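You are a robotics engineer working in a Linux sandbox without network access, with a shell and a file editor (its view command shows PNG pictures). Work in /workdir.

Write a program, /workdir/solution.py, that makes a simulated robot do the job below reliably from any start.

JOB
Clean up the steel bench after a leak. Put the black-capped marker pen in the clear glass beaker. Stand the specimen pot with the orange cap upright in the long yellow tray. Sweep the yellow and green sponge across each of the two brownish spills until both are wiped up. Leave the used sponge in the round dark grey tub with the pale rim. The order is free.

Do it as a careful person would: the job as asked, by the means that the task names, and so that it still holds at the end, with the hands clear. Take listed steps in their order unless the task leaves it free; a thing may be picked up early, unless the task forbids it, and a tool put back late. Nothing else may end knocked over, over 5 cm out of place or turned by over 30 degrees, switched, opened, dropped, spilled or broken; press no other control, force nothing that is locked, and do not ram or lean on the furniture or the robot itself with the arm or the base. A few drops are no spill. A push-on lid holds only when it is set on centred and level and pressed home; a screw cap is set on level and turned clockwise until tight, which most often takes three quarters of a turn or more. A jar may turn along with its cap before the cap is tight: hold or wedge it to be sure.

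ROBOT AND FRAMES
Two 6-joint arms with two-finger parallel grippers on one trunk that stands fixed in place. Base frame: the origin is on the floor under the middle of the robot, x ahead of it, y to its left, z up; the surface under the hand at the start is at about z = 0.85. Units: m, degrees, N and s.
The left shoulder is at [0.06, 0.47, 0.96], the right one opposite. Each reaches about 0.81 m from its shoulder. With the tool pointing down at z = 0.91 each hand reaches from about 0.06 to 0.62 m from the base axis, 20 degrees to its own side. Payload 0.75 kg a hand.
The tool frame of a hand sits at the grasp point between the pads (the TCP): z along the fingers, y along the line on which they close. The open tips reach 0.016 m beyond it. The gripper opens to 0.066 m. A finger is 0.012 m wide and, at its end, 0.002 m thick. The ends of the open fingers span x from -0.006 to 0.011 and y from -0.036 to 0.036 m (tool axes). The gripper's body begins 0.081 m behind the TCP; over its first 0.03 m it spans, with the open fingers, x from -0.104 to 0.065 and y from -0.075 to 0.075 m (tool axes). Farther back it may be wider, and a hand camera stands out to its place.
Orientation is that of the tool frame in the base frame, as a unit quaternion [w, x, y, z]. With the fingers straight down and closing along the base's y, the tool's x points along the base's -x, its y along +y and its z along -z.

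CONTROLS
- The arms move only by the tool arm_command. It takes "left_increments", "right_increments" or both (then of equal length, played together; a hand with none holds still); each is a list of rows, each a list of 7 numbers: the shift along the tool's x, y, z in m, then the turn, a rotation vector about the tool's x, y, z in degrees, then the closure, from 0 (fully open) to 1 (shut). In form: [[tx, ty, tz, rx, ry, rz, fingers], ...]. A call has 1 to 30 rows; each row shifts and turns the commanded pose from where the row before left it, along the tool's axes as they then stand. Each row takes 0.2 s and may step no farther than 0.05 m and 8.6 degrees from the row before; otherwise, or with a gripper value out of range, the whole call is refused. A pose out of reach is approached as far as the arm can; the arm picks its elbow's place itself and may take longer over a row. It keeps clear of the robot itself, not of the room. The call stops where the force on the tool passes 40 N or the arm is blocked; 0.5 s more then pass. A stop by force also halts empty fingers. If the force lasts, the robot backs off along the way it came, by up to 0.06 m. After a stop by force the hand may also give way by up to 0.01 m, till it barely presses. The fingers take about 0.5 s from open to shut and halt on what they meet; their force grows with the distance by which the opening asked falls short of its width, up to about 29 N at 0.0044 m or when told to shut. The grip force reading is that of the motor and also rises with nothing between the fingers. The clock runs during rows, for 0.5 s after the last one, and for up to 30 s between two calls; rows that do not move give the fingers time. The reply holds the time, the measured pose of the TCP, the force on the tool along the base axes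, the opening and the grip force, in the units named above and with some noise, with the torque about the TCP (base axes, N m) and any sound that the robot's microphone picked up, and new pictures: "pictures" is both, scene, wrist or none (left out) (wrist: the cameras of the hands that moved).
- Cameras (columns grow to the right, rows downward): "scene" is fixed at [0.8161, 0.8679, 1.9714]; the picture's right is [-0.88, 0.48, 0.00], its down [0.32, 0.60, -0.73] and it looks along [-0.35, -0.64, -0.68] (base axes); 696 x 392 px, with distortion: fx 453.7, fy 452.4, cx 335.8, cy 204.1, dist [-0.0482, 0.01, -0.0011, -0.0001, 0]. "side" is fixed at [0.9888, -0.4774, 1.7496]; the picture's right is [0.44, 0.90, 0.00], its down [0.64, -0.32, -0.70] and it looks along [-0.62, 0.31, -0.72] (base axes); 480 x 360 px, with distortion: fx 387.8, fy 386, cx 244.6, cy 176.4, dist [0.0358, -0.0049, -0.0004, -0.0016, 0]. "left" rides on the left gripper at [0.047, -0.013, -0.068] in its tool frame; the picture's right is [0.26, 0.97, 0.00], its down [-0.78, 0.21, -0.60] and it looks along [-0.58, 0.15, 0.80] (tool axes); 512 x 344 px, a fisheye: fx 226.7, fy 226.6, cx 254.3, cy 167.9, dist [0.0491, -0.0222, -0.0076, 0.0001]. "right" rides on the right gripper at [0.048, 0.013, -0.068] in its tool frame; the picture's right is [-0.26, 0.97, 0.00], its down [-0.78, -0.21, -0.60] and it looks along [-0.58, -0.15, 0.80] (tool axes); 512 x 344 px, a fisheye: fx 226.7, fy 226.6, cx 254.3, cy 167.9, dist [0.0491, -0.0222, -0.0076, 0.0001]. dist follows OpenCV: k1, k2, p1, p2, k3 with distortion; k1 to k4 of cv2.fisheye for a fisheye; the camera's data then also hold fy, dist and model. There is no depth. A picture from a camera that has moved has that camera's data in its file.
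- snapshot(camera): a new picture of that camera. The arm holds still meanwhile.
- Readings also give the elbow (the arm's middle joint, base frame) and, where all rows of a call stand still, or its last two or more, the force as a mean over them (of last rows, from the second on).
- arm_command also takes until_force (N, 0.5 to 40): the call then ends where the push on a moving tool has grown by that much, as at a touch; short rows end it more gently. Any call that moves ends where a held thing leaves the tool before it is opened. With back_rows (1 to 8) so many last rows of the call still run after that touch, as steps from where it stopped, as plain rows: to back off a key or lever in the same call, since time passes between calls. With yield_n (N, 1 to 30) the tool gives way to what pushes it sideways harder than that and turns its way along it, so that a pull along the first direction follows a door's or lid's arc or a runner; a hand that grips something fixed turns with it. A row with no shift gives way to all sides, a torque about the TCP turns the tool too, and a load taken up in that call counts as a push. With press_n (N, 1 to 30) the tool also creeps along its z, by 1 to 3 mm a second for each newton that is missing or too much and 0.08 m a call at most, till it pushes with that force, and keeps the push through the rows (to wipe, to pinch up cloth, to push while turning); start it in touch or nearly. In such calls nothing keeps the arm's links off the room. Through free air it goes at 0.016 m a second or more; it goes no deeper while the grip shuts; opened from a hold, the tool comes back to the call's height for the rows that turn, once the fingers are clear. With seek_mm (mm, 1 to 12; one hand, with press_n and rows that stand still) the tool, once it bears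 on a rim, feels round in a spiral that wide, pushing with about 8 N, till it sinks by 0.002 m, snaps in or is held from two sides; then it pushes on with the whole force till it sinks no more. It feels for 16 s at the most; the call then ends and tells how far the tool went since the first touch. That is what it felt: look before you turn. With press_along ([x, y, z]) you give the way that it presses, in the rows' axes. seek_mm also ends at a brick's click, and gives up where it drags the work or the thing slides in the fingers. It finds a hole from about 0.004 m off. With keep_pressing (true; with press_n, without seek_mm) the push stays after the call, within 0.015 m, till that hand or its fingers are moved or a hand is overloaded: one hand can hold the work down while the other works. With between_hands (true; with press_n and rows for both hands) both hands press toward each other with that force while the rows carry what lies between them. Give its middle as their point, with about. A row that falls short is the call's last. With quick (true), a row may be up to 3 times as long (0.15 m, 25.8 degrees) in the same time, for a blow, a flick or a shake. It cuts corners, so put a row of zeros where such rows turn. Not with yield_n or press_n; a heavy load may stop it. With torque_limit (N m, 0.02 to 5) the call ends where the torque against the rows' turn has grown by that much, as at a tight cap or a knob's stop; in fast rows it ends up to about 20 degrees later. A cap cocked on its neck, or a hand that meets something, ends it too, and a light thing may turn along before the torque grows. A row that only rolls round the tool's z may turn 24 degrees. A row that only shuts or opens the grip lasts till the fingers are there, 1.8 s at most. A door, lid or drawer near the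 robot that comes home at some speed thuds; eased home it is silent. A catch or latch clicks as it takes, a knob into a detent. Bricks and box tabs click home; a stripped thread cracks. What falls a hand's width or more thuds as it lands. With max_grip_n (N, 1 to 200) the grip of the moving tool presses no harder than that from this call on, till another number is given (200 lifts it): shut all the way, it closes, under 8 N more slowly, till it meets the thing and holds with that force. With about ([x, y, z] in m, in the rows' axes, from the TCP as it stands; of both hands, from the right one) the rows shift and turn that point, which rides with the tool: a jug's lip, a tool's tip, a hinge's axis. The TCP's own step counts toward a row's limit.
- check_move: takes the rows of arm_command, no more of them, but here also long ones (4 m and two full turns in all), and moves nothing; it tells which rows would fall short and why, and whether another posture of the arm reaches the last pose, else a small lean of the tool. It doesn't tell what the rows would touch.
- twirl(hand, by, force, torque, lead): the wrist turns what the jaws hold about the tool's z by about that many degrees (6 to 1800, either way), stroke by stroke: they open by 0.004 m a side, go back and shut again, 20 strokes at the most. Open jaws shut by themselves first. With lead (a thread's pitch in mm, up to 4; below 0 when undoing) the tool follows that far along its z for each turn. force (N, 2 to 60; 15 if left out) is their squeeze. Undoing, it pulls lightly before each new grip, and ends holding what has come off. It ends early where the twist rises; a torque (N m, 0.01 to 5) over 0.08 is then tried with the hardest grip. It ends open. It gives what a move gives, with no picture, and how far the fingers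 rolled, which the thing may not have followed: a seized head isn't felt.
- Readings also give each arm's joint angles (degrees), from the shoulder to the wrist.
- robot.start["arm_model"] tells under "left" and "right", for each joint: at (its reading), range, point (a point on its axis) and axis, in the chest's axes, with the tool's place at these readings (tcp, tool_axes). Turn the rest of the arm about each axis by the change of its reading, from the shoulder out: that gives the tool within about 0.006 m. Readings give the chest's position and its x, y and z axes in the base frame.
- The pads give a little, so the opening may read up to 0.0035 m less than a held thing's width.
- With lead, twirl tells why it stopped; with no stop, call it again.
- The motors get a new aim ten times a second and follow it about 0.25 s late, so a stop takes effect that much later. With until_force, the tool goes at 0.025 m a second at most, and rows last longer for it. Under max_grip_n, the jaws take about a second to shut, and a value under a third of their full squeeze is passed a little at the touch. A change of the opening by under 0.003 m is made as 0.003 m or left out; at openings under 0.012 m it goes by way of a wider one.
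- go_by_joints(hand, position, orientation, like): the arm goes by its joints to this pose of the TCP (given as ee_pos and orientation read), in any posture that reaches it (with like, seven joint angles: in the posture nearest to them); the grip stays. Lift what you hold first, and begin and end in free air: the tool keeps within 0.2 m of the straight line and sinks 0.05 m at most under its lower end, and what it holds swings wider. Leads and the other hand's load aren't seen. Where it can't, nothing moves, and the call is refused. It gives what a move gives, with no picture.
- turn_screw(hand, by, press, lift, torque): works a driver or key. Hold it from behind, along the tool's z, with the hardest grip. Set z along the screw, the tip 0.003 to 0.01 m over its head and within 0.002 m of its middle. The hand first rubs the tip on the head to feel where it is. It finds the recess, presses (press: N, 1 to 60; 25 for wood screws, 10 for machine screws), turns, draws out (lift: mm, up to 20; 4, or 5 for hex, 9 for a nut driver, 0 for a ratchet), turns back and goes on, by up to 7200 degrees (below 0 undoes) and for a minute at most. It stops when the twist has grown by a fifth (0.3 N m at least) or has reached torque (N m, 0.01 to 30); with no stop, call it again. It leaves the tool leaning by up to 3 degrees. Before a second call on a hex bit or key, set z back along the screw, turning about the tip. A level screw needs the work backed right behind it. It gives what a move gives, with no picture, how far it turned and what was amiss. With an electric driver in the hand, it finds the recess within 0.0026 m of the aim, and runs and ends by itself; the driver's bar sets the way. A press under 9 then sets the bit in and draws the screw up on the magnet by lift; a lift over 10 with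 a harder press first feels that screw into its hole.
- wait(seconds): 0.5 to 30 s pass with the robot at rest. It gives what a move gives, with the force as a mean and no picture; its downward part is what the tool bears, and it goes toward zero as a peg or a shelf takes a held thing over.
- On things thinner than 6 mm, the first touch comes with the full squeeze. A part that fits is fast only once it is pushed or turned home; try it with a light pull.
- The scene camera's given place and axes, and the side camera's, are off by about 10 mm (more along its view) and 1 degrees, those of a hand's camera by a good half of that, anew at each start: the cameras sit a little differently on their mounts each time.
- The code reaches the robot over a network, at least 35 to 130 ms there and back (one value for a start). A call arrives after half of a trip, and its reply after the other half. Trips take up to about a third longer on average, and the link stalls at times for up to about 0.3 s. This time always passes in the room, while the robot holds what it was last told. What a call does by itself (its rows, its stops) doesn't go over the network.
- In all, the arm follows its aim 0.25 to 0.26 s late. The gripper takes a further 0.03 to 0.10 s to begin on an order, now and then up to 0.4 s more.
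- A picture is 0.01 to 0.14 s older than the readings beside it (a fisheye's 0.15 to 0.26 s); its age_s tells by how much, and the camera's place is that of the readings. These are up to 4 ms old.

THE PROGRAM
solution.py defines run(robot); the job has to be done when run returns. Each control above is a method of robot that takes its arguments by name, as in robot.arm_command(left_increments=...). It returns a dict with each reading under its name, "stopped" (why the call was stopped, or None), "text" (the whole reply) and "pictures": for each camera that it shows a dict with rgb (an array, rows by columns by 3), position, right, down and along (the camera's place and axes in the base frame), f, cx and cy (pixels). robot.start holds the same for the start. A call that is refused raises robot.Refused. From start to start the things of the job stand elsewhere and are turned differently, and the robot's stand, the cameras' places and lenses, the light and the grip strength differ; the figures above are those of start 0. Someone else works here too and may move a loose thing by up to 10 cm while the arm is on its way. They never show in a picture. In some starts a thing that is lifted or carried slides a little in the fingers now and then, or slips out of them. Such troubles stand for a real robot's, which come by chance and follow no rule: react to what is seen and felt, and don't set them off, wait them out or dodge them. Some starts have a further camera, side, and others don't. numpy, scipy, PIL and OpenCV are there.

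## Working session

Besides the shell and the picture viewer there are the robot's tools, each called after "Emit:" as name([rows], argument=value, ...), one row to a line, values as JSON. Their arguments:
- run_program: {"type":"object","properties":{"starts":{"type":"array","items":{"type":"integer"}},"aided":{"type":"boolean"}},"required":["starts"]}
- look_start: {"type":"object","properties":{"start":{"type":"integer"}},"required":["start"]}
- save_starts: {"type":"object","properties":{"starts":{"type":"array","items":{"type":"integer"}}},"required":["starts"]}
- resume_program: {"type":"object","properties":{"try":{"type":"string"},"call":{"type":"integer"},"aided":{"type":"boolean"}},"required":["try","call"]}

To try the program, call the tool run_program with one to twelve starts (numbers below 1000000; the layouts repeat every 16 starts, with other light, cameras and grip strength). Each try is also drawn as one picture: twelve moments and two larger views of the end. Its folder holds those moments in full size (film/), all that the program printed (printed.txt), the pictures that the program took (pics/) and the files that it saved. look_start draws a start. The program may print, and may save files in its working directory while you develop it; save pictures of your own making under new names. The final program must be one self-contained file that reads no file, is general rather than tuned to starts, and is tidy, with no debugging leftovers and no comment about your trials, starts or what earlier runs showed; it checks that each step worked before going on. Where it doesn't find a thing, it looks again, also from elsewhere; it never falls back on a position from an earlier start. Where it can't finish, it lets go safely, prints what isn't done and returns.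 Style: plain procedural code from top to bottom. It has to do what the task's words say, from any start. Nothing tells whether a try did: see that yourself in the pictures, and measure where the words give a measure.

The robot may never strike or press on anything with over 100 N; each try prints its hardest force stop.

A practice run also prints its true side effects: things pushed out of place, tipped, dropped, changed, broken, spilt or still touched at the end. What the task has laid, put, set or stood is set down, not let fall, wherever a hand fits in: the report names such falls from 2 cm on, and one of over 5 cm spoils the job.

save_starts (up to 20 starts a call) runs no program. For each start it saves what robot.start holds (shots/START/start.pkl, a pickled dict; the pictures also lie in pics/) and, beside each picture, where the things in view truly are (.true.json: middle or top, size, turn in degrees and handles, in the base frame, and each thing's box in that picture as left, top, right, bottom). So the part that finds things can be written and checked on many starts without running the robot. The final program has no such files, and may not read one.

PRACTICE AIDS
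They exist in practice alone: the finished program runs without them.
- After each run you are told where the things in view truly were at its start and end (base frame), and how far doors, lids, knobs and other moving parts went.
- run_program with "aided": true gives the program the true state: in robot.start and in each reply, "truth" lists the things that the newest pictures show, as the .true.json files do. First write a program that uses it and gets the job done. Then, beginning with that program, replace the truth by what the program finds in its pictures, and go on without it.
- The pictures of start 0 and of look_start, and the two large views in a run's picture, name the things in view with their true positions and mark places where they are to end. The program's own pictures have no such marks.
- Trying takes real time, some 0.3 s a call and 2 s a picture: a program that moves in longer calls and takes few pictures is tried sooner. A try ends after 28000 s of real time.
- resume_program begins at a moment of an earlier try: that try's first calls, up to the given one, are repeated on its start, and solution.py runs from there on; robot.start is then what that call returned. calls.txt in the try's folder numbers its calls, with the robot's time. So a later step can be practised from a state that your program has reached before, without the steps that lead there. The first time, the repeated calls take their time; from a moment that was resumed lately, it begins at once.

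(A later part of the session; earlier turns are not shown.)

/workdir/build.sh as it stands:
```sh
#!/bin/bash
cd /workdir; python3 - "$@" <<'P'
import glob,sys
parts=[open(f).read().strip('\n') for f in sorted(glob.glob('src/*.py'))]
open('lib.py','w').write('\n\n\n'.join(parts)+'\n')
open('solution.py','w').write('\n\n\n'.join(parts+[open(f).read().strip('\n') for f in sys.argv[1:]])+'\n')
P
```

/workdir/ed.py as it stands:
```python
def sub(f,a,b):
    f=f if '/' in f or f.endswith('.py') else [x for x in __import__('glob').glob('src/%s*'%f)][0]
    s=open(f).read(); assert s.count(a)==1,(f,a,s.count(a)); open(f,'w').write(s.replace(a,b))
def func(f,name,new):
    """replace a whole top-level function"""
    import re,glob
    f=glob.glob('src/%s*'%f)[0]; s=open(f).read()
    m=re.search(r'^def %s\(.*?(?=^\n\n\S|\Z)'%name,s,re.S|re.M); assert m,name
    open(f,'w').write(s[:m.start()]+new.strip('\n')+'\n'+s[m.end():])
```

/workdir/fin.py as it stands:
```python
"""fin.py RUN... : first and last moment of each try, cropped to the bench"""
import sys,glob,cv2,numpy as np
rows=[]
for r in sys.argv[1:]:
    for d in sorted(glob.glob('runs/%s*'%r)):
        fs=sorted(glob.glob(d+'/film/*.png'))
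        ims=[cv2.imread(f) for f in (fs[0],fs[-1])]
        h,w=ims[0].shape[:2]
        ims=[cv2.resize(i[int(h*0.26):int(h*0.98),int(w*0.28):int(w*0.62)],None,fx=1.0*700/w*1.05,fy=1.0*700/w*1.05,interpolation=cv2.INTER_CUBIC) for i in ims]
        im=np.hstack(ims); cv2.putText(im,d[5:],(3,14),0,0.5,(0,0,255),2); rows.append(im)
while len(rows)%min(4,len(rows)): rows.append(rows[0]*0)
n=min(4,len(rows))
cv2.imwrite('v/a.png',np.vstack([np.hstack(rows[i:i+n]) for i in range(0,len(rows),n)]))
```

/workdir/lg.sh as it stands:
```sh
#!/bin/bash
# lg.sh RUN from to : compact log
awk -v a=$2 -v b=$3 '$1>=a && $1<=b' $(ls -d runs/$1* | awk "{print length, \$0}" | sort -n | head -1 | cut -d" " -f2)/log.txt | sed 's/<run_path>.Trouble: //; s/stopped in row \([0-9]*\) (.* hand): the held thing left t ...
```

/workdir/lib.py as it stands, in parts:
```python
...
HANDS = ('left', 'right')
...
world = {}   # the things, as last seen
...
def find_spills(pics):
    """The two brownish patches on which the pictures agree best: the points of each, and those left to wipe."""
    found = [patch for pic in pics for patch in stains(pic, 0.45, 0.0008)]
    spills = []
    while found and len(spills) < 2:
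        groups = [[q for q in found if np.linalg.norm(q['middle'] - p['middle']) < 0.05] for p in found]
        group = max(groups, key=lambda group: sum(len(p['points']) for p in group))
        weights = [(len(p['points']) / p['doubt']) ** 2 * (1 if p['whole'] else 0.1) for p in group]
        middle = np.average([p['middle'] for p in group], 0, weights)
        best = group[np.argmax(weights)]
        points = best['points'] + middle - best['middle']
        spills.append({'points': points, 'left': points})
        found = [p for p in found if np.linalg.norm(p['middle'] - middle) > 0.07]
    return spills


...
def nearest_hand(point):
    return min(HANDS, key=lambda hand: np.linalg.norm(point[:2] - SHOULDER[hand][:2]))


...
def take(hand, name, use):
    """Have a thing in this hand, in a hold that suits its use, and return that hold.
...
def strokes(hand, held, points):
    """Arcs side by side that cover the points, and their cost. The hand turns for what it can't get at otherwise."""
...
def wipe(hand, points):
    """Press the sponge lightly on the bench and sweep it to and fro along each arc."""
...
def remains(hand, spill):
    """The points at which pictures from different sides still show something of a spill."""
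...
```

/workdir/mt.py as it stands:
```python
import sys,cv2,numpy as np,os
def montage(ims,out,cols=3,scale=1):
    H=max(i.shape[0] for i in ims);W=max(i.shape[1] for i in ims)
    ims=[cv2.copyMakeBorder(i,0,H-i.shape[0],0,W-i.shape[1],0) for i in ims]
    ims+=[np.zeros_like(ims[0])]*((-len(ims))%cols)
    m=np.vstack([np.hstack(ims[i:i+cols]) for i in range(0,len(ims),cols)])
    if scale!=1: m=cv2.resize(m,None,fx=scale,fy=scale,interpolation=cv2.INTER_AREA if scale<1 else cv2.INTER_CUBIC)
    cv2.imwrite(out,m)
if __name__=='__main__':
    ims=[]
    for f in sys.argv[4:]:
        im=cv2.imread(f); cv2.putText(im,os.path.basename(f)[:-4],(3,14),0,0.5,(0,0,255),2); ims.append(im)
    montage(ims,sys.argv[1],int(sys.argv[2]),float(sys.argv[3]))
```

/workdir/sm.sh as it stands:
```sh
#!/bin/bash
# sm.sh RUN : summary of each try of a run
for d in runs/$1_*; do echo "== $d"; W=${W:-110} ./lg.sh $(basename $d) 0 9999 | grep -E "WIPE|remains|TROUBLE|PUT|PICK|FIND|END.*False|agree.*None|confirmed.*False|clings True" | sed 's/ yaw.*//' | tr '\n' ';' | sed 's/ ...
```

Emit:
run_program(starts=[45,46,47,48,49,50])

```text
start 45: the program ran to its end; ended at 416 s after 315 calls; force stops 0; side effects: none; picture: runs/033_start45/film.png
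truly, at the start (base frame, m): marker pen middle [0.523, 0.294, 0.859], turned 35.0 degrees; lab beaker middle [0.51, 0.425, 0.897], turned -166.0 degrees; specimen pot middle [0.355, 0.02, 0.884], turned 90.0 degrees; drip tray top [0.405, 0.492, 0.854], turned -94.0 degrees; sponge middle [0.363, 0.286, 0.866]; waste tub middle [0.408, -0.331, 0.92], turned 75.0 degrees; pot cap middle [0.355, 0.02, 0.915], turned 90.0 degrees; yellow drip tray middle [0.405, 0.493, 0.871], turned -94.0 degrees; tube cap middle [0.617, 0.302, 0.948], turned -99.0 degrees; tube cap middle [0.617, 0.338, 0.948], turned -110.0 degrees; incubator switch middle [0.7, -0.55, 1.111], turned to 0.0 degrees (shut 0.0, open 90.0); wire loop middle [0.631, -0.322, 0.96], turned 90.0 degrees; tube cap middle [0.653, 0.266, 0.948], turned -66.0 degrees; sample tube middle [0.617, 0.302, 0.903], turned -99.0 degrees; tube cap middle [0.653, 0.338, 0.948], turned -77.0 degrees; incubator door middle [0.642, -0.646, 0.981], turned to 0.0 degrees (shut 0.0, open 110.0)
truly, at the end (base frame, m): marker pen middle [0.514, 0.41, 0.921], turned 93.0 degrees; lab beaker middle [0.51, 0.425, 0.897], turned -166.0 degrees; specimen pot middle [0.408, 0.488, 0.888], turned 126.0 degrees; drip tray top [0.405, 0.492, 0.854], turned -94.0 degrees; sponge middle [0.407, -0.323, 0.87]; waste tub middle [0.408, -0.331, 0.92], turned 75.0 degrees; pot cap middle [0.408, 0.488, 0.919], turned 126.0 degrees; yellow drip tray middle [0.405, 0.494, 0.871], turned -94.0 degrees; tube cap middle [0.617, 0.338, 0.948], turned -110.0 degrees; incubator switch middle [0.7, -0.55, 1.111], turned to 0.0 degrees (shut 0.0, open 90.0); tube cap middle [0.617, 0.302, 0.948], turned -99.0 degrees; tube cap middle [0.653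, 0.374, 0.948], turned -88.0 degrees; wire loop middle [0.631, -0.322, 0.96], turned 90.0 degrees; incubator door middle [0.642, -0.646, 0.981], turned to 0.0 degrees (shut 0.0, open 110.0); sample tube middle [0.617, 0.338, 0.903], turned -110.0 degrees; tube cap middle [0.653, 0.338, 0.948], turned -77.0 degrees
truly, parts that move: incubator switch turns from 0 (shut) to 90 (open) degrees: 0 at the start, 0 to 0 on the way, 0 at the end; incubator door turns from 0 (shut) to 110 (open) degrees: 0 at the start, 0 to 0 on the way, 0 at the end; turntable disc turns from 0 (shut) to 360 (open) degrees: 0 at the start, 0 to 0 on the way, 0 at the end; steriliser switch turns from 0 (shut) to 90 (open) degrees: 0 at the start, 0 to 0 on the way, 0 at the end

start 46: the program ran to its end; ended at 488 s after 331 calls; force stops 0; side effects: none; picture: runs/033_start46/film.png
truly, at the start (base frame, m): marker pen middle [0.413, 0.129, 0.859], turned -68.0 degrees; lab beaker middle [0.431, 0.424, 0.897], turned 66.0 degrees; specimen pot middle [0.255, -0.08, 0.884], turned 90.0 degrees; drip tray top [0.282, 0.395, 0.854], turned 76.0 degrees; sponge middle [0.266, 0.125, 0.866]; waste tub middle [0.331, -0.529, 0.92], turned 133.0 degrees; tube cap middle [0.517, 0.202, 0.948], turned -99.0 degrees; tube cap middle [0.517, 0.238, 0.948], turned -110.0 degrees; wire loop middle [0.531, -0.422, 0.96], turned 90.0 degrees; wire loop middle [0.531, -0.378, 0.96], turned 90.0 degrees; tube cap middle [0.553, 0.166, 0.948], turned -66.0 degrees; tube cap middle [0.553, 0.238, 0.948], turned -77.0 degrees; tube cap middle [0.553, 0.274, 0.948], turned -88.0 degrees; incubator switch middle [0.6, -0.65, 1.111], turned to 0.0 degrees (shut 0.0,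 open 90.0); sample tube middle [0.517, 0.202, 0.903], turned -99.0 degrees; sample tube middle [0.517, 0.238, 0.903], turned -110.0 degrees
truly, at the end (base frame, m): marker pen middle [0.428, 0.41, 0.92], turned 66.0 degrees; lab beaker middle [0.433, 0.424, 0.897], turned 66.0 degrees; specimen pot middle [0.285, 0.406, 0.888], turned -78.0 degrees; drip tray top [0.282, 0.395, 0.854], turned 76.0 degrees; sponge middle [0.328, -0.523, 0.87]; waste tub middle [0.331, -0.529, 0.92], turned 133.0 degrees; pot cap middle [0.285, 0.406, 0.919], turned -78.0 degrees; yellow drip tray middle [0.282, 0.393, 0.871], turned 76.0 degrees; wire loop middle [0.531, -0.422, 0.96], turned 90.0 degrees; wire loop middle [0.531, -0.378, 0.96], turned 90.0 degrees; incubator switch middle [0.6, -0.65, 1.111], turned to 0.0 degrees (shut 0.0, open 90.0); white tube rack middle [0.535, 0.41, 0.875], turned -90.0 degrees; loop stand middle [0.525, -0.4, 0.872], turned -90.0 degrees; tube cap middle [0.517, 0.238, 0.948], turned -110.0 degrees; tube cap middle [0.553, 0.274, 0.948], turned -88.0 degrees; pot cap middle [0.52, 0.68, 0.915], turned -85.0 degrees
truly, parts that move: incubator switch turns from 0 (shut) to 90 (open) degrees: 0 at the start, 0 to 0 on the way, 0 at the end; turntable disc turns from 0 (shut) to 360 (open) degrees: 0 at the start, 0 to 0 on the way, 0 at the end; steriliser switch turns from 0 (shut) to 90 (open) degrees: 0 at the start, 0 to 0 on the way, 0 at the end; incubator door turns from 0 (shut) to 110 (open) degrees: 0 at the start, 0 to 0 on the way, 0 at the end

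start 47: the program ran to its end; ended at 519 s after 410 calls; force stops 0; side effects: none; picture: runs/033_start47/film.png
truly, at the start (base frame, m): marker pen middle [0.425, 0.1, 0.859], turned -91.0 degrees; lab beaker middle [0.385, 0.254, 0.897], turned 36.0 degrees; specimen pot middle [0.255, -0.08, 0.884], turned 90.0 degrees; drip tray top [0.328, 0.411, 0.854], turned 18.0 degrees; sponge middle [0.325, 0.156, 0.866]; waste tub middle [0.333, -0.477, 0.92], turned -27.0 degrees; pot cap middle [0.255, -0.08, 0.915], turned 90.0 degrees; tube cap middle [0.517, 0.202, 0.948], turned -99.0 degrees; tube cap middle [0.517, 0.238, 0.948], turned -110.0 degrees; tube cap middle [0.553, 0.166, 0.948], turned -66.0 degrees; sample tube middle [0.517, 0.202, 0.903], turned -99.0 degrees; tube cap middle [0.553, 0.238, 0.948], turned -77.0 degrees; sample tube middle [0.517, 0.238, 0.903], turned -110.0 degrees; tube cap middle [0.553, 0.274, 0.948], turned -88.0 degrees; sample tube middle [0.553, 0.166, 0.903], turned -66.0 degrees; petri dish lid middle [0.54, -0.1, 0.861], turned -90.0 degrees
truly, at the end (base frame, m): marker pen middle [0.376, 0.238, 0.921], turned 57.0 degrees; lab beaker middle [0.385, 0.252, 0.897], turned 36.0 degrees; specimen pot middle [0.334, 0.41, 0.888], turned -134.0 degrees; drip tray top [0.328, 0.411, 0.854], turned 18.0 degrees; sponge middle [0.324, -0.47, 0.87]; waste tub middle [0.333, -0.477, 0.92], turned -27.0 degrees; pot cap middle [0.334, 0.41, 0.919], turned -134.0 degrees; yellow drip tray middle [0.327, 0.41, 0.871], turned 18.0 degrees; wire loop middle [0.531, -0.422, 0.96], turned 90.0 degrees; wire loop middle [0.531, -0.378, 0.96], turned 90.0 degrees; incubator switch middle [0.6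, -0.65, 1.111], turned to 0.0 degrees (shut 0.0, open 90.0); loop stand middle [0.525, -0.4, 0.872], turned -90.0 degrees; white tube rack middle [0.535, 0.41, 0.875], turned -90.0 degrees; tube cap middle [0.553, 0.274, 0.948], turned -88.0 degrees; tube cap middle [0.517, 0.238, 0.948], turned -110.0 degrees; tube cap middle [0.553, 0.238, 0.948], turned -77.0 degrees
truly, parts that move: turntable disc turns from 0 (shut) to 360 (open) degrees: 0 at the start, 0 to 0 on the way, 0 at the end; incubator switch turns from 0 (shut) to 90 (open) degrees: 0 at the start, 0 to 0 on the way, 0 at the end; incubator door turns from 0 (shut) to 110 (open) degrees: 0 at the start, 0 to 0 on the way, 0 at the end; block heater switch turns from 0 (shut) to 90 (open) degrees: 0 at the start, 0 to 0 on the way, 0 at the end; steriliser switch turns from 0 (shut) to 90 (open) degrees: 0 at the start, 0 to 0 on the way, 0 at the end

start 48: the program ran to its end; ended at 435 s after 305 calls; force stops 0; side effects: none; picture: runs/033_start48/film.png
truly, at the start (base frame, m): marker pen middle [0.412, 0.147, 0.859], turned 177.0 degrees; lab beaker middle [0.447, 0.298, 0.897], turned 23.0 degrees; specimen pot middle [0.305, -0.13, 0.884], turned 90.0 degrees; drip tray top [0.296, 0.364, 0.854], turned -81.0 degrees; sponge middle [0.322, 0.069, 0.866]; waste tub middle [0.393, -0.514, 0.92], turned -9.0 degrees; pot cap middle [0.305, -0.13, 0.915], turned 90.0 degrees; tube cap middle [0.567, 0.152, 0.948], turned -99.0 degrees; tube cap middle [0.567, 0.188, 0.948], turned -110.0 degrees; yellow drip tray middle [0.296, 0.366, 0.871], turned -81.0 degrees; tube cap middle [0.603, 0.116, 0.948], turned -66.0 degrees; sample tube middle [0.567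, 0.152, 0.903], turned -99.0 degrees; tube cap middle [0.603, 0.188, 0.948], turned -77.0 degrees; sample tube middle [0.567, 0.188, 0.903], turned -110.0 degrees; tube cap middle [0.603, 0.224, 0.948], turned -88.0 degrees; sample tube middle [0.603, 0.116, 0.903], turned -66.0 degrees
truly, at the end (base frame, m): marker pen middle [0.455, 0.286, 0.92], turned 88.0 degrees; lab beaker middle [0.448, 0.298, 0.897], turned 23.0 degrees; specimen pot middle [0.302, 0.35, 0.888], turned 43.0 degrees; sponge middle [0.389, -0.508, 0.87]; waste tub middle [0.393, -0.514, 0.92], turned -9.0 degrees; pot cap middle [0.302, 0.35, 0.919], turned 43.0 degrees; yellow drip tray middle [0.296, 0.365, 0.871], turned -81.0 degrees; wire loop middle [0.582, -0.472, 0.96], turned 90.0 degrees; wire loop middle [0.582, -0.428, 0.96], turned 90.0 degrees; pot cap middle [0.57, 0.63, 0.915], turned -85.0 degrees; loop stand middle [0.575, -0.45, 0.872], turned -90.0 degrees; white tube rack middle [0.585, 0.36, 0.875], turned -90.0 degrees; specimen pot middle [0.57, 0.63, 0.884], turned -85.0 degrees; incubator switch middle [0.65, -0.7, 1.111], turned to 0.0 degrees (shut 0.0, open 90.0); tube cap middle [0.567, 0.188, 0.948], turned -110.0 degrees; tube cap middle [0.603, 0.224, 0.948], turned -88.0 degrees
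truly, parts that move: turntable disc turns from 0 (shut) to 360 (open) degrees: 0 at the start, 0 to 0 on the way, 0 at the end; incubator switch turns from 0 (shut) to 90 (open) degrees: 0 at the start, 0 to 0 on the way, 0 at the end; block heater switch turns from 0 (shut) to 90 (open) degrees: 0 at the start, 0 to 0 on the way, 0 at the end; steriliser switch turns from 0 (shut) to 90 (open) degrees: 0 at the start, 0 to 0 on the way, 0 at the end; incubator door turns from 0 (shut) to 110 (open) degrees: 0 at the start, 0 to 0 on the way, 0 at the end

start 49: the program ran to its end; ended at 525 s after 392 calls; force stops 0; side effects: none; picture: runs/033_start49/film.png
truly, at the start (base frame, m): marker pen middle [0.489, 0.152, 0.859], turned -51.0 degrees; lab beaker middle [0.542, 0.328, 0.897], turned 5.0 degrees; specimen pot middle [0.355, -0.08, 0.884], turned 90.0 degrees; drip tray top [0.424, 0.465, 0.854], turned 25.0 degrees; sponge middle [0.38, 0.169, 0.866]; waste tub middle [0.44, -0.464, 0.92], turned 62.0 degrees; pot cap middle [0.355, -0.08, 0.915], turned 90.0 degrees; wire loop middle [0.631, -0.422, 0.96], turned 90.0 degrees; wire loop middle [0.631, -0.378, 0.96], turned 90.0 degrees; tube cap middle [0.617, 0.202, 0.948], turned -99.0 degrees; tube cap middle [0.617, 0.238, 0.948], turned -110.0 degrees; loop stand middle [0.625, -0.4, 0.872], turned -90.0 degrees; incubator switch middle [0.7, -0.65, 1.111], turned to 0.0 degrees (shut 0.0, open 90.0)
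truly, at the end (base frame, m): marker pen middle [0.557, 0.315, 0.92], turned 110.0 degrees; lab beaker middle [0.544, 0.327, 0.897], turned 5.0 degrees; specimen pot middle [0.447, 0.481, 0.888], turned -136.0 degrees; drip tray top [0.424, 0.465, 0.854], turned 25.0 degrees; sponge middle [0.432, -0.47, 0.87]; waste tub middle [0.44, -0.464, 0.92], turned 62.0 degrees; pot cap middle [0.447, 0.481, 0.919], turned -136.0 degrees; yellow drip tray middle [0.423, 0.464, 0.871], turned 25.0 degrees; wire loop middle [0.631, -0.422, 0.96], turned 90.0 degrees; wire loop middle [0.631, -0.378, 0.96], turned 90.0 degrees; loop stand middle [0.625, -0.4, 0.872], turned -90.0 degrees; white tube rack middle [0.635, 0.41, 0.875], turned -90.0 degrees; incubator switch middle [0.7, -0.65, 1.111], turned to 0.0 degrees (shut 0.0, open 90.0); tube cap middle [0.617, 0.238, 0.948], turned -110.0 degrees; pot cap middle [0.62, 0.68, 0.915], turned -85.0 degrees; tube cap middle [0.653, 0.274, 0.948], turned -88.0 degrees
truly, parts that move: incubator switch turns from 0 (shut) to 90 (open) degrees: 0 at the start, 0 to 0 on the way, 0 at the end; turntable disc turns from 0 (shut) to 360 (open) degrees: 0 at the start, 0 to 0 on the way, 0 at the end; top bench unit drawer slides from 0 (shut) to 475 (open) mm: 0 at the start, 0 to 0 on the way, 0 at the end; steriliser switch turns from 0 (shut) to 90 (open) degrees: 0 at the start, 0 to 0 on the way, 0 at the end; incubator door turns from 0 (shut) to 110 (open) degrees: 0 at the start, 0 to 0 on the way, 0 at the end

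start 50: the program ran to its end; ended at 549 s after 457 calls; force stops 0; side effects: none; picture: runs/033_start50/film.png
truly, at the start (base frame, m): marker pen middle [0.488, 0.088, 0.859], turned -178.0 degrees; lab beaker middle [0.523, 0.225, 0.897], turned -7.0 degrees; specimen pot middle [0.355, -0.08, 0.884], turned 90.0 degrees; drip tray top [0.395, 0.427, 0.854], turned -107.0 degrees; sponge middle [0.386, 0.209, 0.866]; waste tub middle [0.418, -0.486, 0.92], turned -41.0 degrees; pot cap middle [0.355, -0.08, 0.915], turned 90.0 degrees; wire loop middle [0.631, -0.422, 0.96], turned 90.0 degrees; wire loop middle [0.631, -0.378, 0.96], turned 90.0 degrees; tube cap middle [0.617, 0.202, 0.948], turned -99.0 degrees; tube cap middle [0.617, 0.238, 0.948], turned -110.0 degrees; loop stand middle [0.625, -0.4, 0.872], turned -90.0 degrees; incubator switch middle [0.7, -0.65, 1.111], turned to 0.0 degrees (shut 0.0, open 90.0)
truly, at the end (base frame, m): marker pen middle [0.538, 0.212, 0.921], turned -61.0 degrees; lab beaker middle [0.525, 0.223, 0.897], turned -7.0 degrees; specimen pot middle [0.396, 0.428, 0.888], turned -96.0 degrees; drip tray top [0.395, 0.427, 0.854], turned -107.0 degrees; sponge middle [0.405, -0.487, 0.87]; waste tub middle [0.418, -0.486, 0.92], turned -41.0 degrees; pot cap middle [0.396, 0.428, 0.919], turned -96.0 degrees; yellow drip tray middle [0.396, 0.428, 0.871], turned -107.0 degrees; wire loop middle [0.631, -0.422, 0.96], turned 90.0 degrees; wire loop middle [0.631, -0.378, 0.96], turned 90.0 degrees; loop stand middle [0.625, -0.4, 0.872], turned -90.0 degrees; white tube rack middle [0.635, 0.41, 0.875], turned -90.0 degrees; tube cap middle [0.617, 0.238, 0.948], turned -110.0 degrees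; incubator switch middle [0.7, -0.65, 1.111], turned to 0.0 degrees (shut 0.0, open 90.0); pot cap middle [0.62, 0.68, 0.915], turned -85.0 degrees; tube cap middle [0.653, 0.274, 0.948], turned -88.0 degrees
truly, parts that move: incubator switch turns from 0 (shut) to 90 (open) degrees: 0 at the start, 0 to 0 on the way, 0 at the end; turntable disc turns from 0 (shut) to 360 (open) degrees: 0 at the start, 0 to 0 on the way, 0 at the end; top bench unit drawer slides from 0 (shut) to 475 (open) mm: 0 at the start, 0 to 0 on the way, 0 at the end; steriliser switch turns from 0 (shut) to 90 (open) degrees: 0 at the start, 0 to 0 on the way, 0 at the end; block heater switch turns from 0 (shut) to 90 (open) degrees: 0 at the start, 0 to 0 on the way, 0 at the end; incubator door turns from 0 (shut) to 110 (open) degrees: 0 at the start, 0 to 0 on the way, 0 at the end
```

```bash
cd /workdir && ./sm.sh 033 && python3 fin.py 033; ls runs/033_start45; cat runs/033_*/printed.txt
```

```text
== runs/033_start45
 33.6 PICK left pot [0.356,0.020,0.914];107.7 PICK left pen [0.525,0.303,0.859];188.7 PICK left sponge [0.363,0.285,0.882];220.7 WIPE left [0.449,0.103] 5204 (p29);270.5 remains 0 (p31);270.5 PUT left 40 [0.376,0.03,0.882];285.4 PICK right sponge [0.376,-0.002,0.882];317.6 WIPE right [0.476,-0.067] 5308 (p39);365.5 remains 0 (p41);
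 416.2 END park_hands True cpu 0 real 1052
== runs/033_start46
 37.2 PICK left pot [0.249,-0.073,0.914];126.0 PICK left pen [0.415,0.129,0.859];216.8 PICK left sponge [0.266,0.114,0.882];263.1 WIPE left [0.346,0.009] 4712 (p30);326.8 remains 0 (p35);326.8 PUT left 40 [0.269,-0,0.882];347.9 PICK right sponge [0.270,-0.001,0.882];383.5 WIPE right [0.370,-0.156] 4932 (p44);445.1 remains 0 (p47);
 487.7 END park_hands True cpu 0 real 1253
== runs/033_start47
 37.0 PICK left pot [0.254,-0.075,0.914];125.5 PICK left sponge [0.328,0.154,0.882];160.1 PUT left 1 [0.274,-0.03,0.882];176.1 clings True;180.7 clings True;185.8 PICK right sponge [0.275,-0.031,0.882];229.1 WIPE right [0.350,-0.001] 4356 (p33);322.2 remains 0 (p35);322.2 WIPE right [0.379,-0.159] 4908;376.6 remains 0 (p38);401.8 PICK left pen [0.425,0.097,0.859];427.0 PUT left 1 [0.364,0.09,0.859];442.6 PICK left pen [0.363,0.089,0.859];
 519.4 END park_hands True cpu 0 real 1391
== runs/033_start48
 36.1 PICK left pot [0.301,-0.130,0.914];129.3 PICK left pen [0.411,0.138,0.859];215.6 PICK right sponge [0.319,0.064,0.882];251.6 WIPE right [0.393,-0.053] 4208 (p30);314.6 remains 0 (p35);314.6 WIPE right [0.422,-0.217] 4924;381.6 remains 0 (p40);
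 435.4 END park_hands True cpu 0 real 1133
== runs/033_start49
 36.5 PICK left pot [0.363,-0.084,0.914];123.6 PICK left pen [0.496,0.152,0.859];156.7 PUT left 1 [0.413,0.33,0.859];178.4 PICK left pen [0.416,0.330,0.859];244.3 PICK left sponge [0.388,0.17,0.882];275.1 PUT left 1 [0.383,0.06,0.882];295.0 PICK right sponge [0.382,0.058,0.882];331.2 WIPE right [0.456,-0.000] 4988 (p41);394.2 remains 0 (p46);394.2 WIPE right [0.488,-0.171] 6080;480.9 remains 0 (p51);
 525.1 END park_hands True cpu 0 real 1332
== runs/033_start50
 35.2 PICK left pot [0.356,-0.083,0.914];127.0 PICK left sponge [0.388,0.209,0.882];157.9 PUT left 1 [0.376,-0.06,0.882];176.0 PICK right sponge [0.376,-0.061,0.882];209.6 WIPE right [0.449,-0.004] 4992 (p30);257.5 remains ([0.453,0.031],200) (p32);257.5 WIPE right [0.474,-0.172] 5092;328.7 remains 0 (p35);328.7 PUT right 40 [0.376,-0.06,0.882];345.1 PICK right sponge [0.377,-0.059,0.882];389.8 WIPE right [0.453,0.031] 200 (p52);434.2 remains 0 (p57);464.7 PICK left pen [0.492,0.085,0.859];
 549.2 END park_hands True cpu 0 real 1462
calls.txt
film
film.png
log.txt
pics
pics.pkl
printed.txt
solution.py
```

View /workdir/v/a.png

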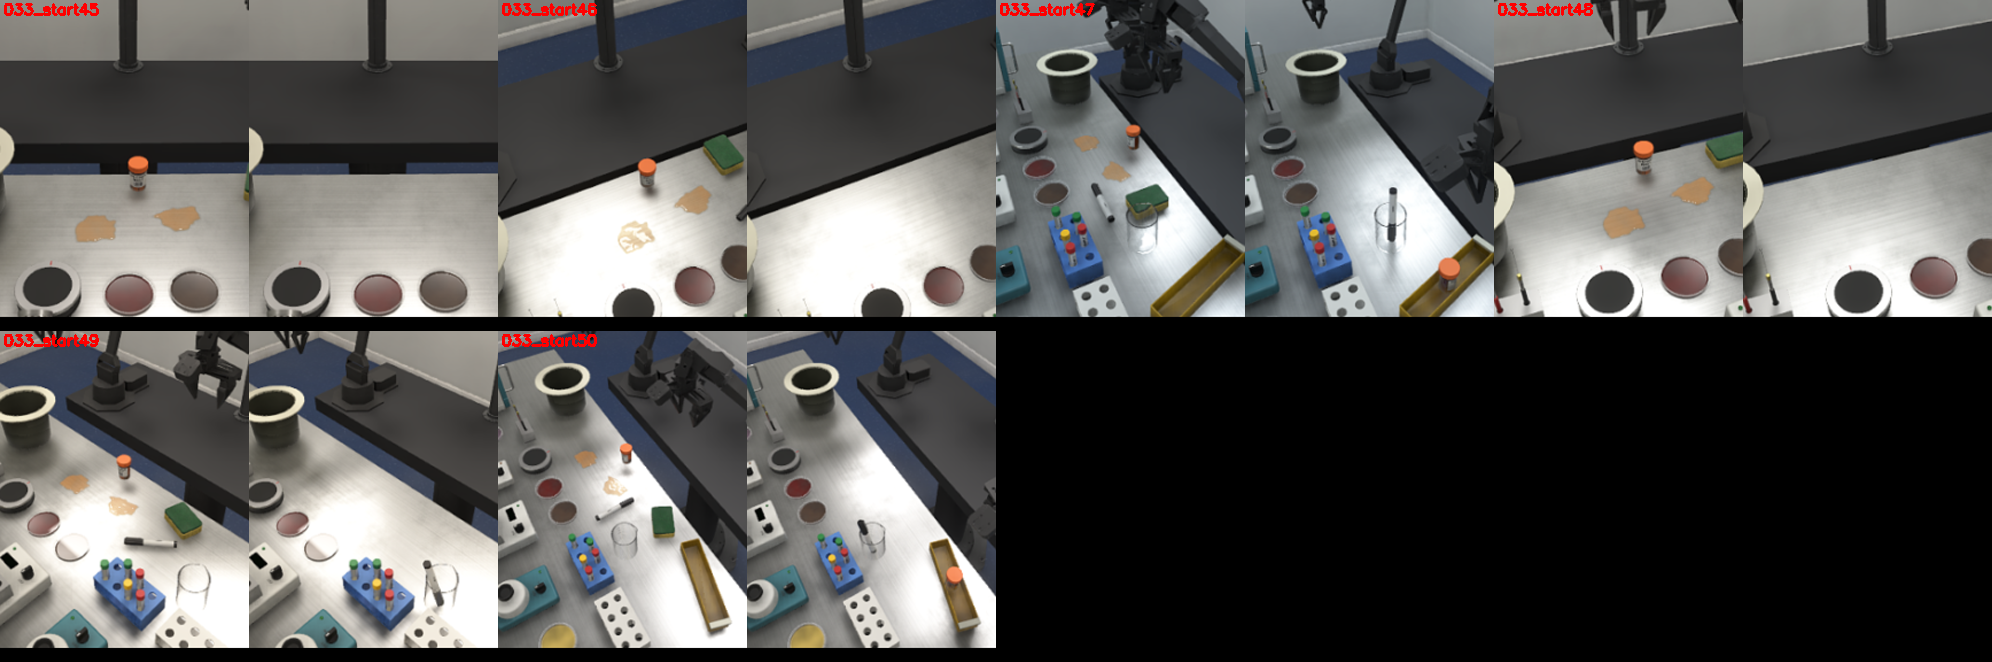

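```bash
cd /workdir && python3 pv.py plain x1.2 c3 033_start50 31 32 53 54 55 57; W=120 ./lg.sh 033_start50 389 436
```

```text
 389.8 WIPE right [0.453,0.031] 200 (p52)
 389.8 go right [0.475,0.000,0.909] hl [8,36]
 396.1 lower True at [0.476,-0.000,0.884] goal [0.475,0.000,0.854] F [3.8,4.1,1.8]
 396.1 lags [-1.7,-1.1,-0.5,2.7,4.3]
 401.1 go right [0.485,0.013,0.909] hl [9,36]
 408.4 lower True at [0.487,0.014,0.879] goal [0.485,0.013,0.854] F [11.9,17.9,-1.7]
 408.4 lags [0.6,0.3,3.2,-2,-0,2.3,5.2]
 412.6 go right [0.384,-0.081,1] hl [-40,0]
 415.4 chose None cost 9.5
 416.5 go right [0.533,-0.095,0.979] hl [80,30] (p53)
 421.5 chose None cost 13.7
 422.6 go right [0.416,-0.117,0.996] hl [-42,-12] (p54)
 427.8 chose None cost 16.4
 428.9 go right [0.363,-0.062,1] hl [-72,0] (p55)
 430.9 chose None cost 15.8
 431.9 go right [0.371,-0.092,0.996] hl [-72,-12] (p56)
 433.1 chose None cost 13.5
 434.2 remains 0 (p57)
 434.2 END wipe_spills True cpu 24 real 1259
 434.2 STEP leave_sponge_in_tub
 434.2 go right [0.424,-0.479,1.08] hl [0,0]
```

View /workdir/v/a.png

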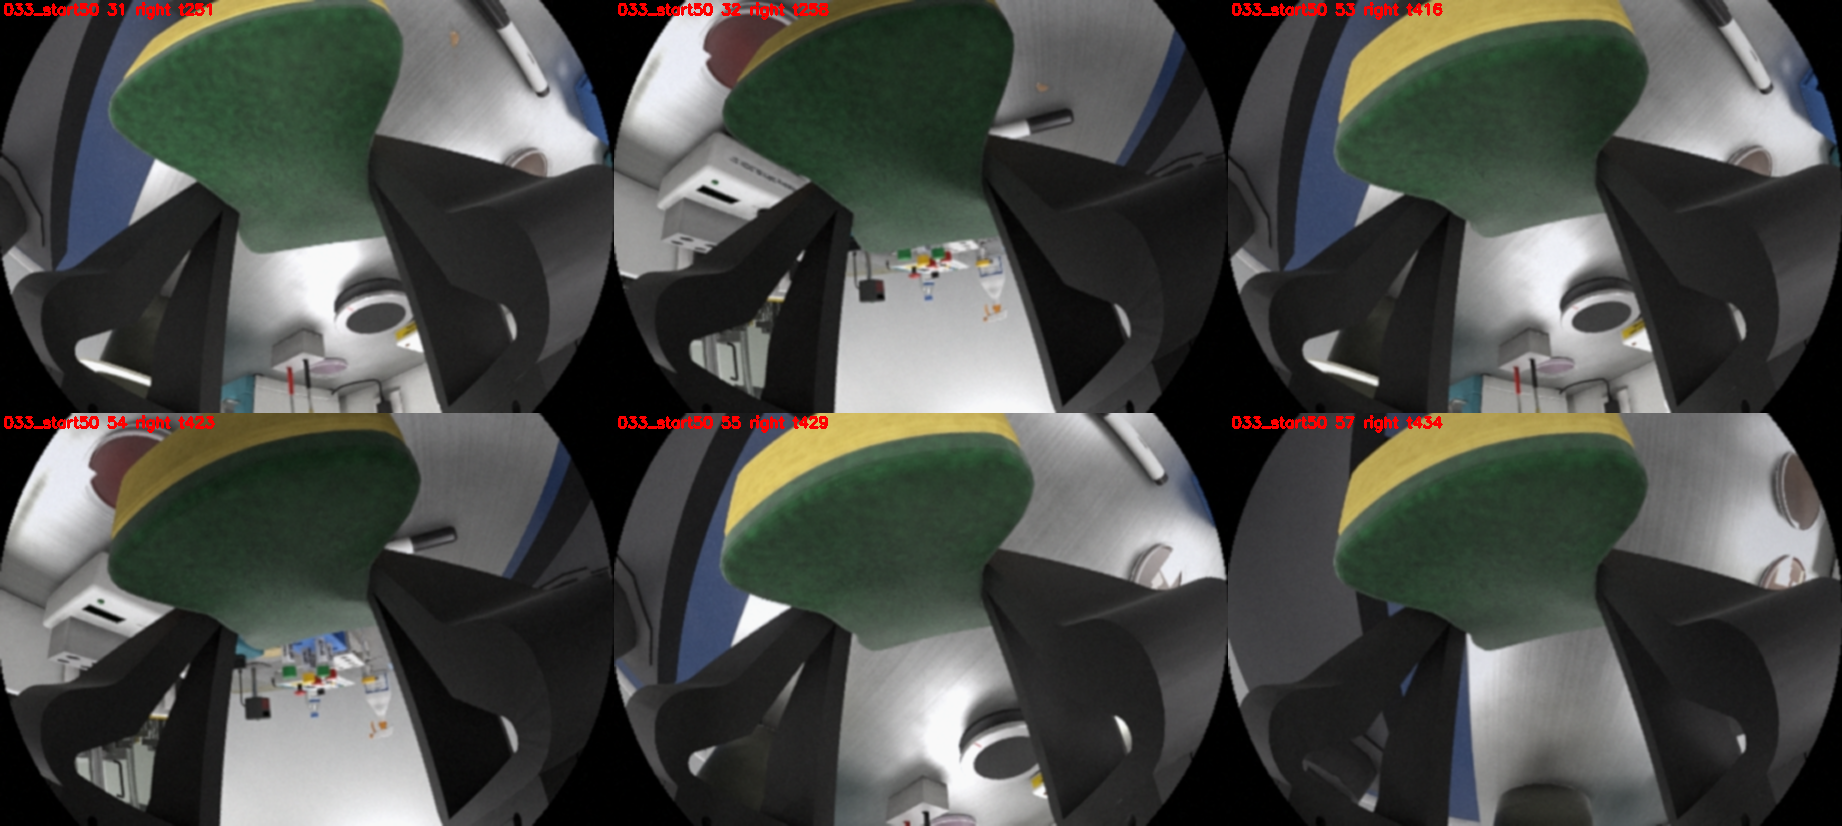

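```bash
cd /workdir && cat > e_.py <<'E'
from ed import *
func('90','wipe_spills','''
def wiping_hand(spill):
    """The arm nearer to the spill; after two passes, the arm nearer to what is left of it."""
    return nearest_hand(spill['points' if spill['passes'] < 2 else 'left'].mean(0))


def wipe_spills():
    """One pass over what is left of each spill, the left one first."""
    spills = sorted([spill for spill in world['spills'] if len(spill['left'])], key=lambda spill: -spill['left'][0, 1])
    shares = {hand: [spill for spill in spills if wiping_hand(spill) == hand] for hand in HANDS}
    for hand, mine in shares.items():
        if mine:
            take(hand, 'sponge', lambda h, held: sum(strokes(h, held, spill['left'][::3])[1] for spill in mine))
        for spill in mine:
            spill['passes'] += 1
            wipe(hand, spill['left'])
            spill['left'] = remains(hand, spill['points'])
''')
sub('75',"{'points': points, 'left': points}","{'points': points, 'left': points, 'passes': 0}")
E
python3 e_.py; ./build.sh debug.py; awk 'length>120{print FILENAME":"FNR": "$0}' src/*.py; python3 -c "import lib"
```

```text
(no output)
```

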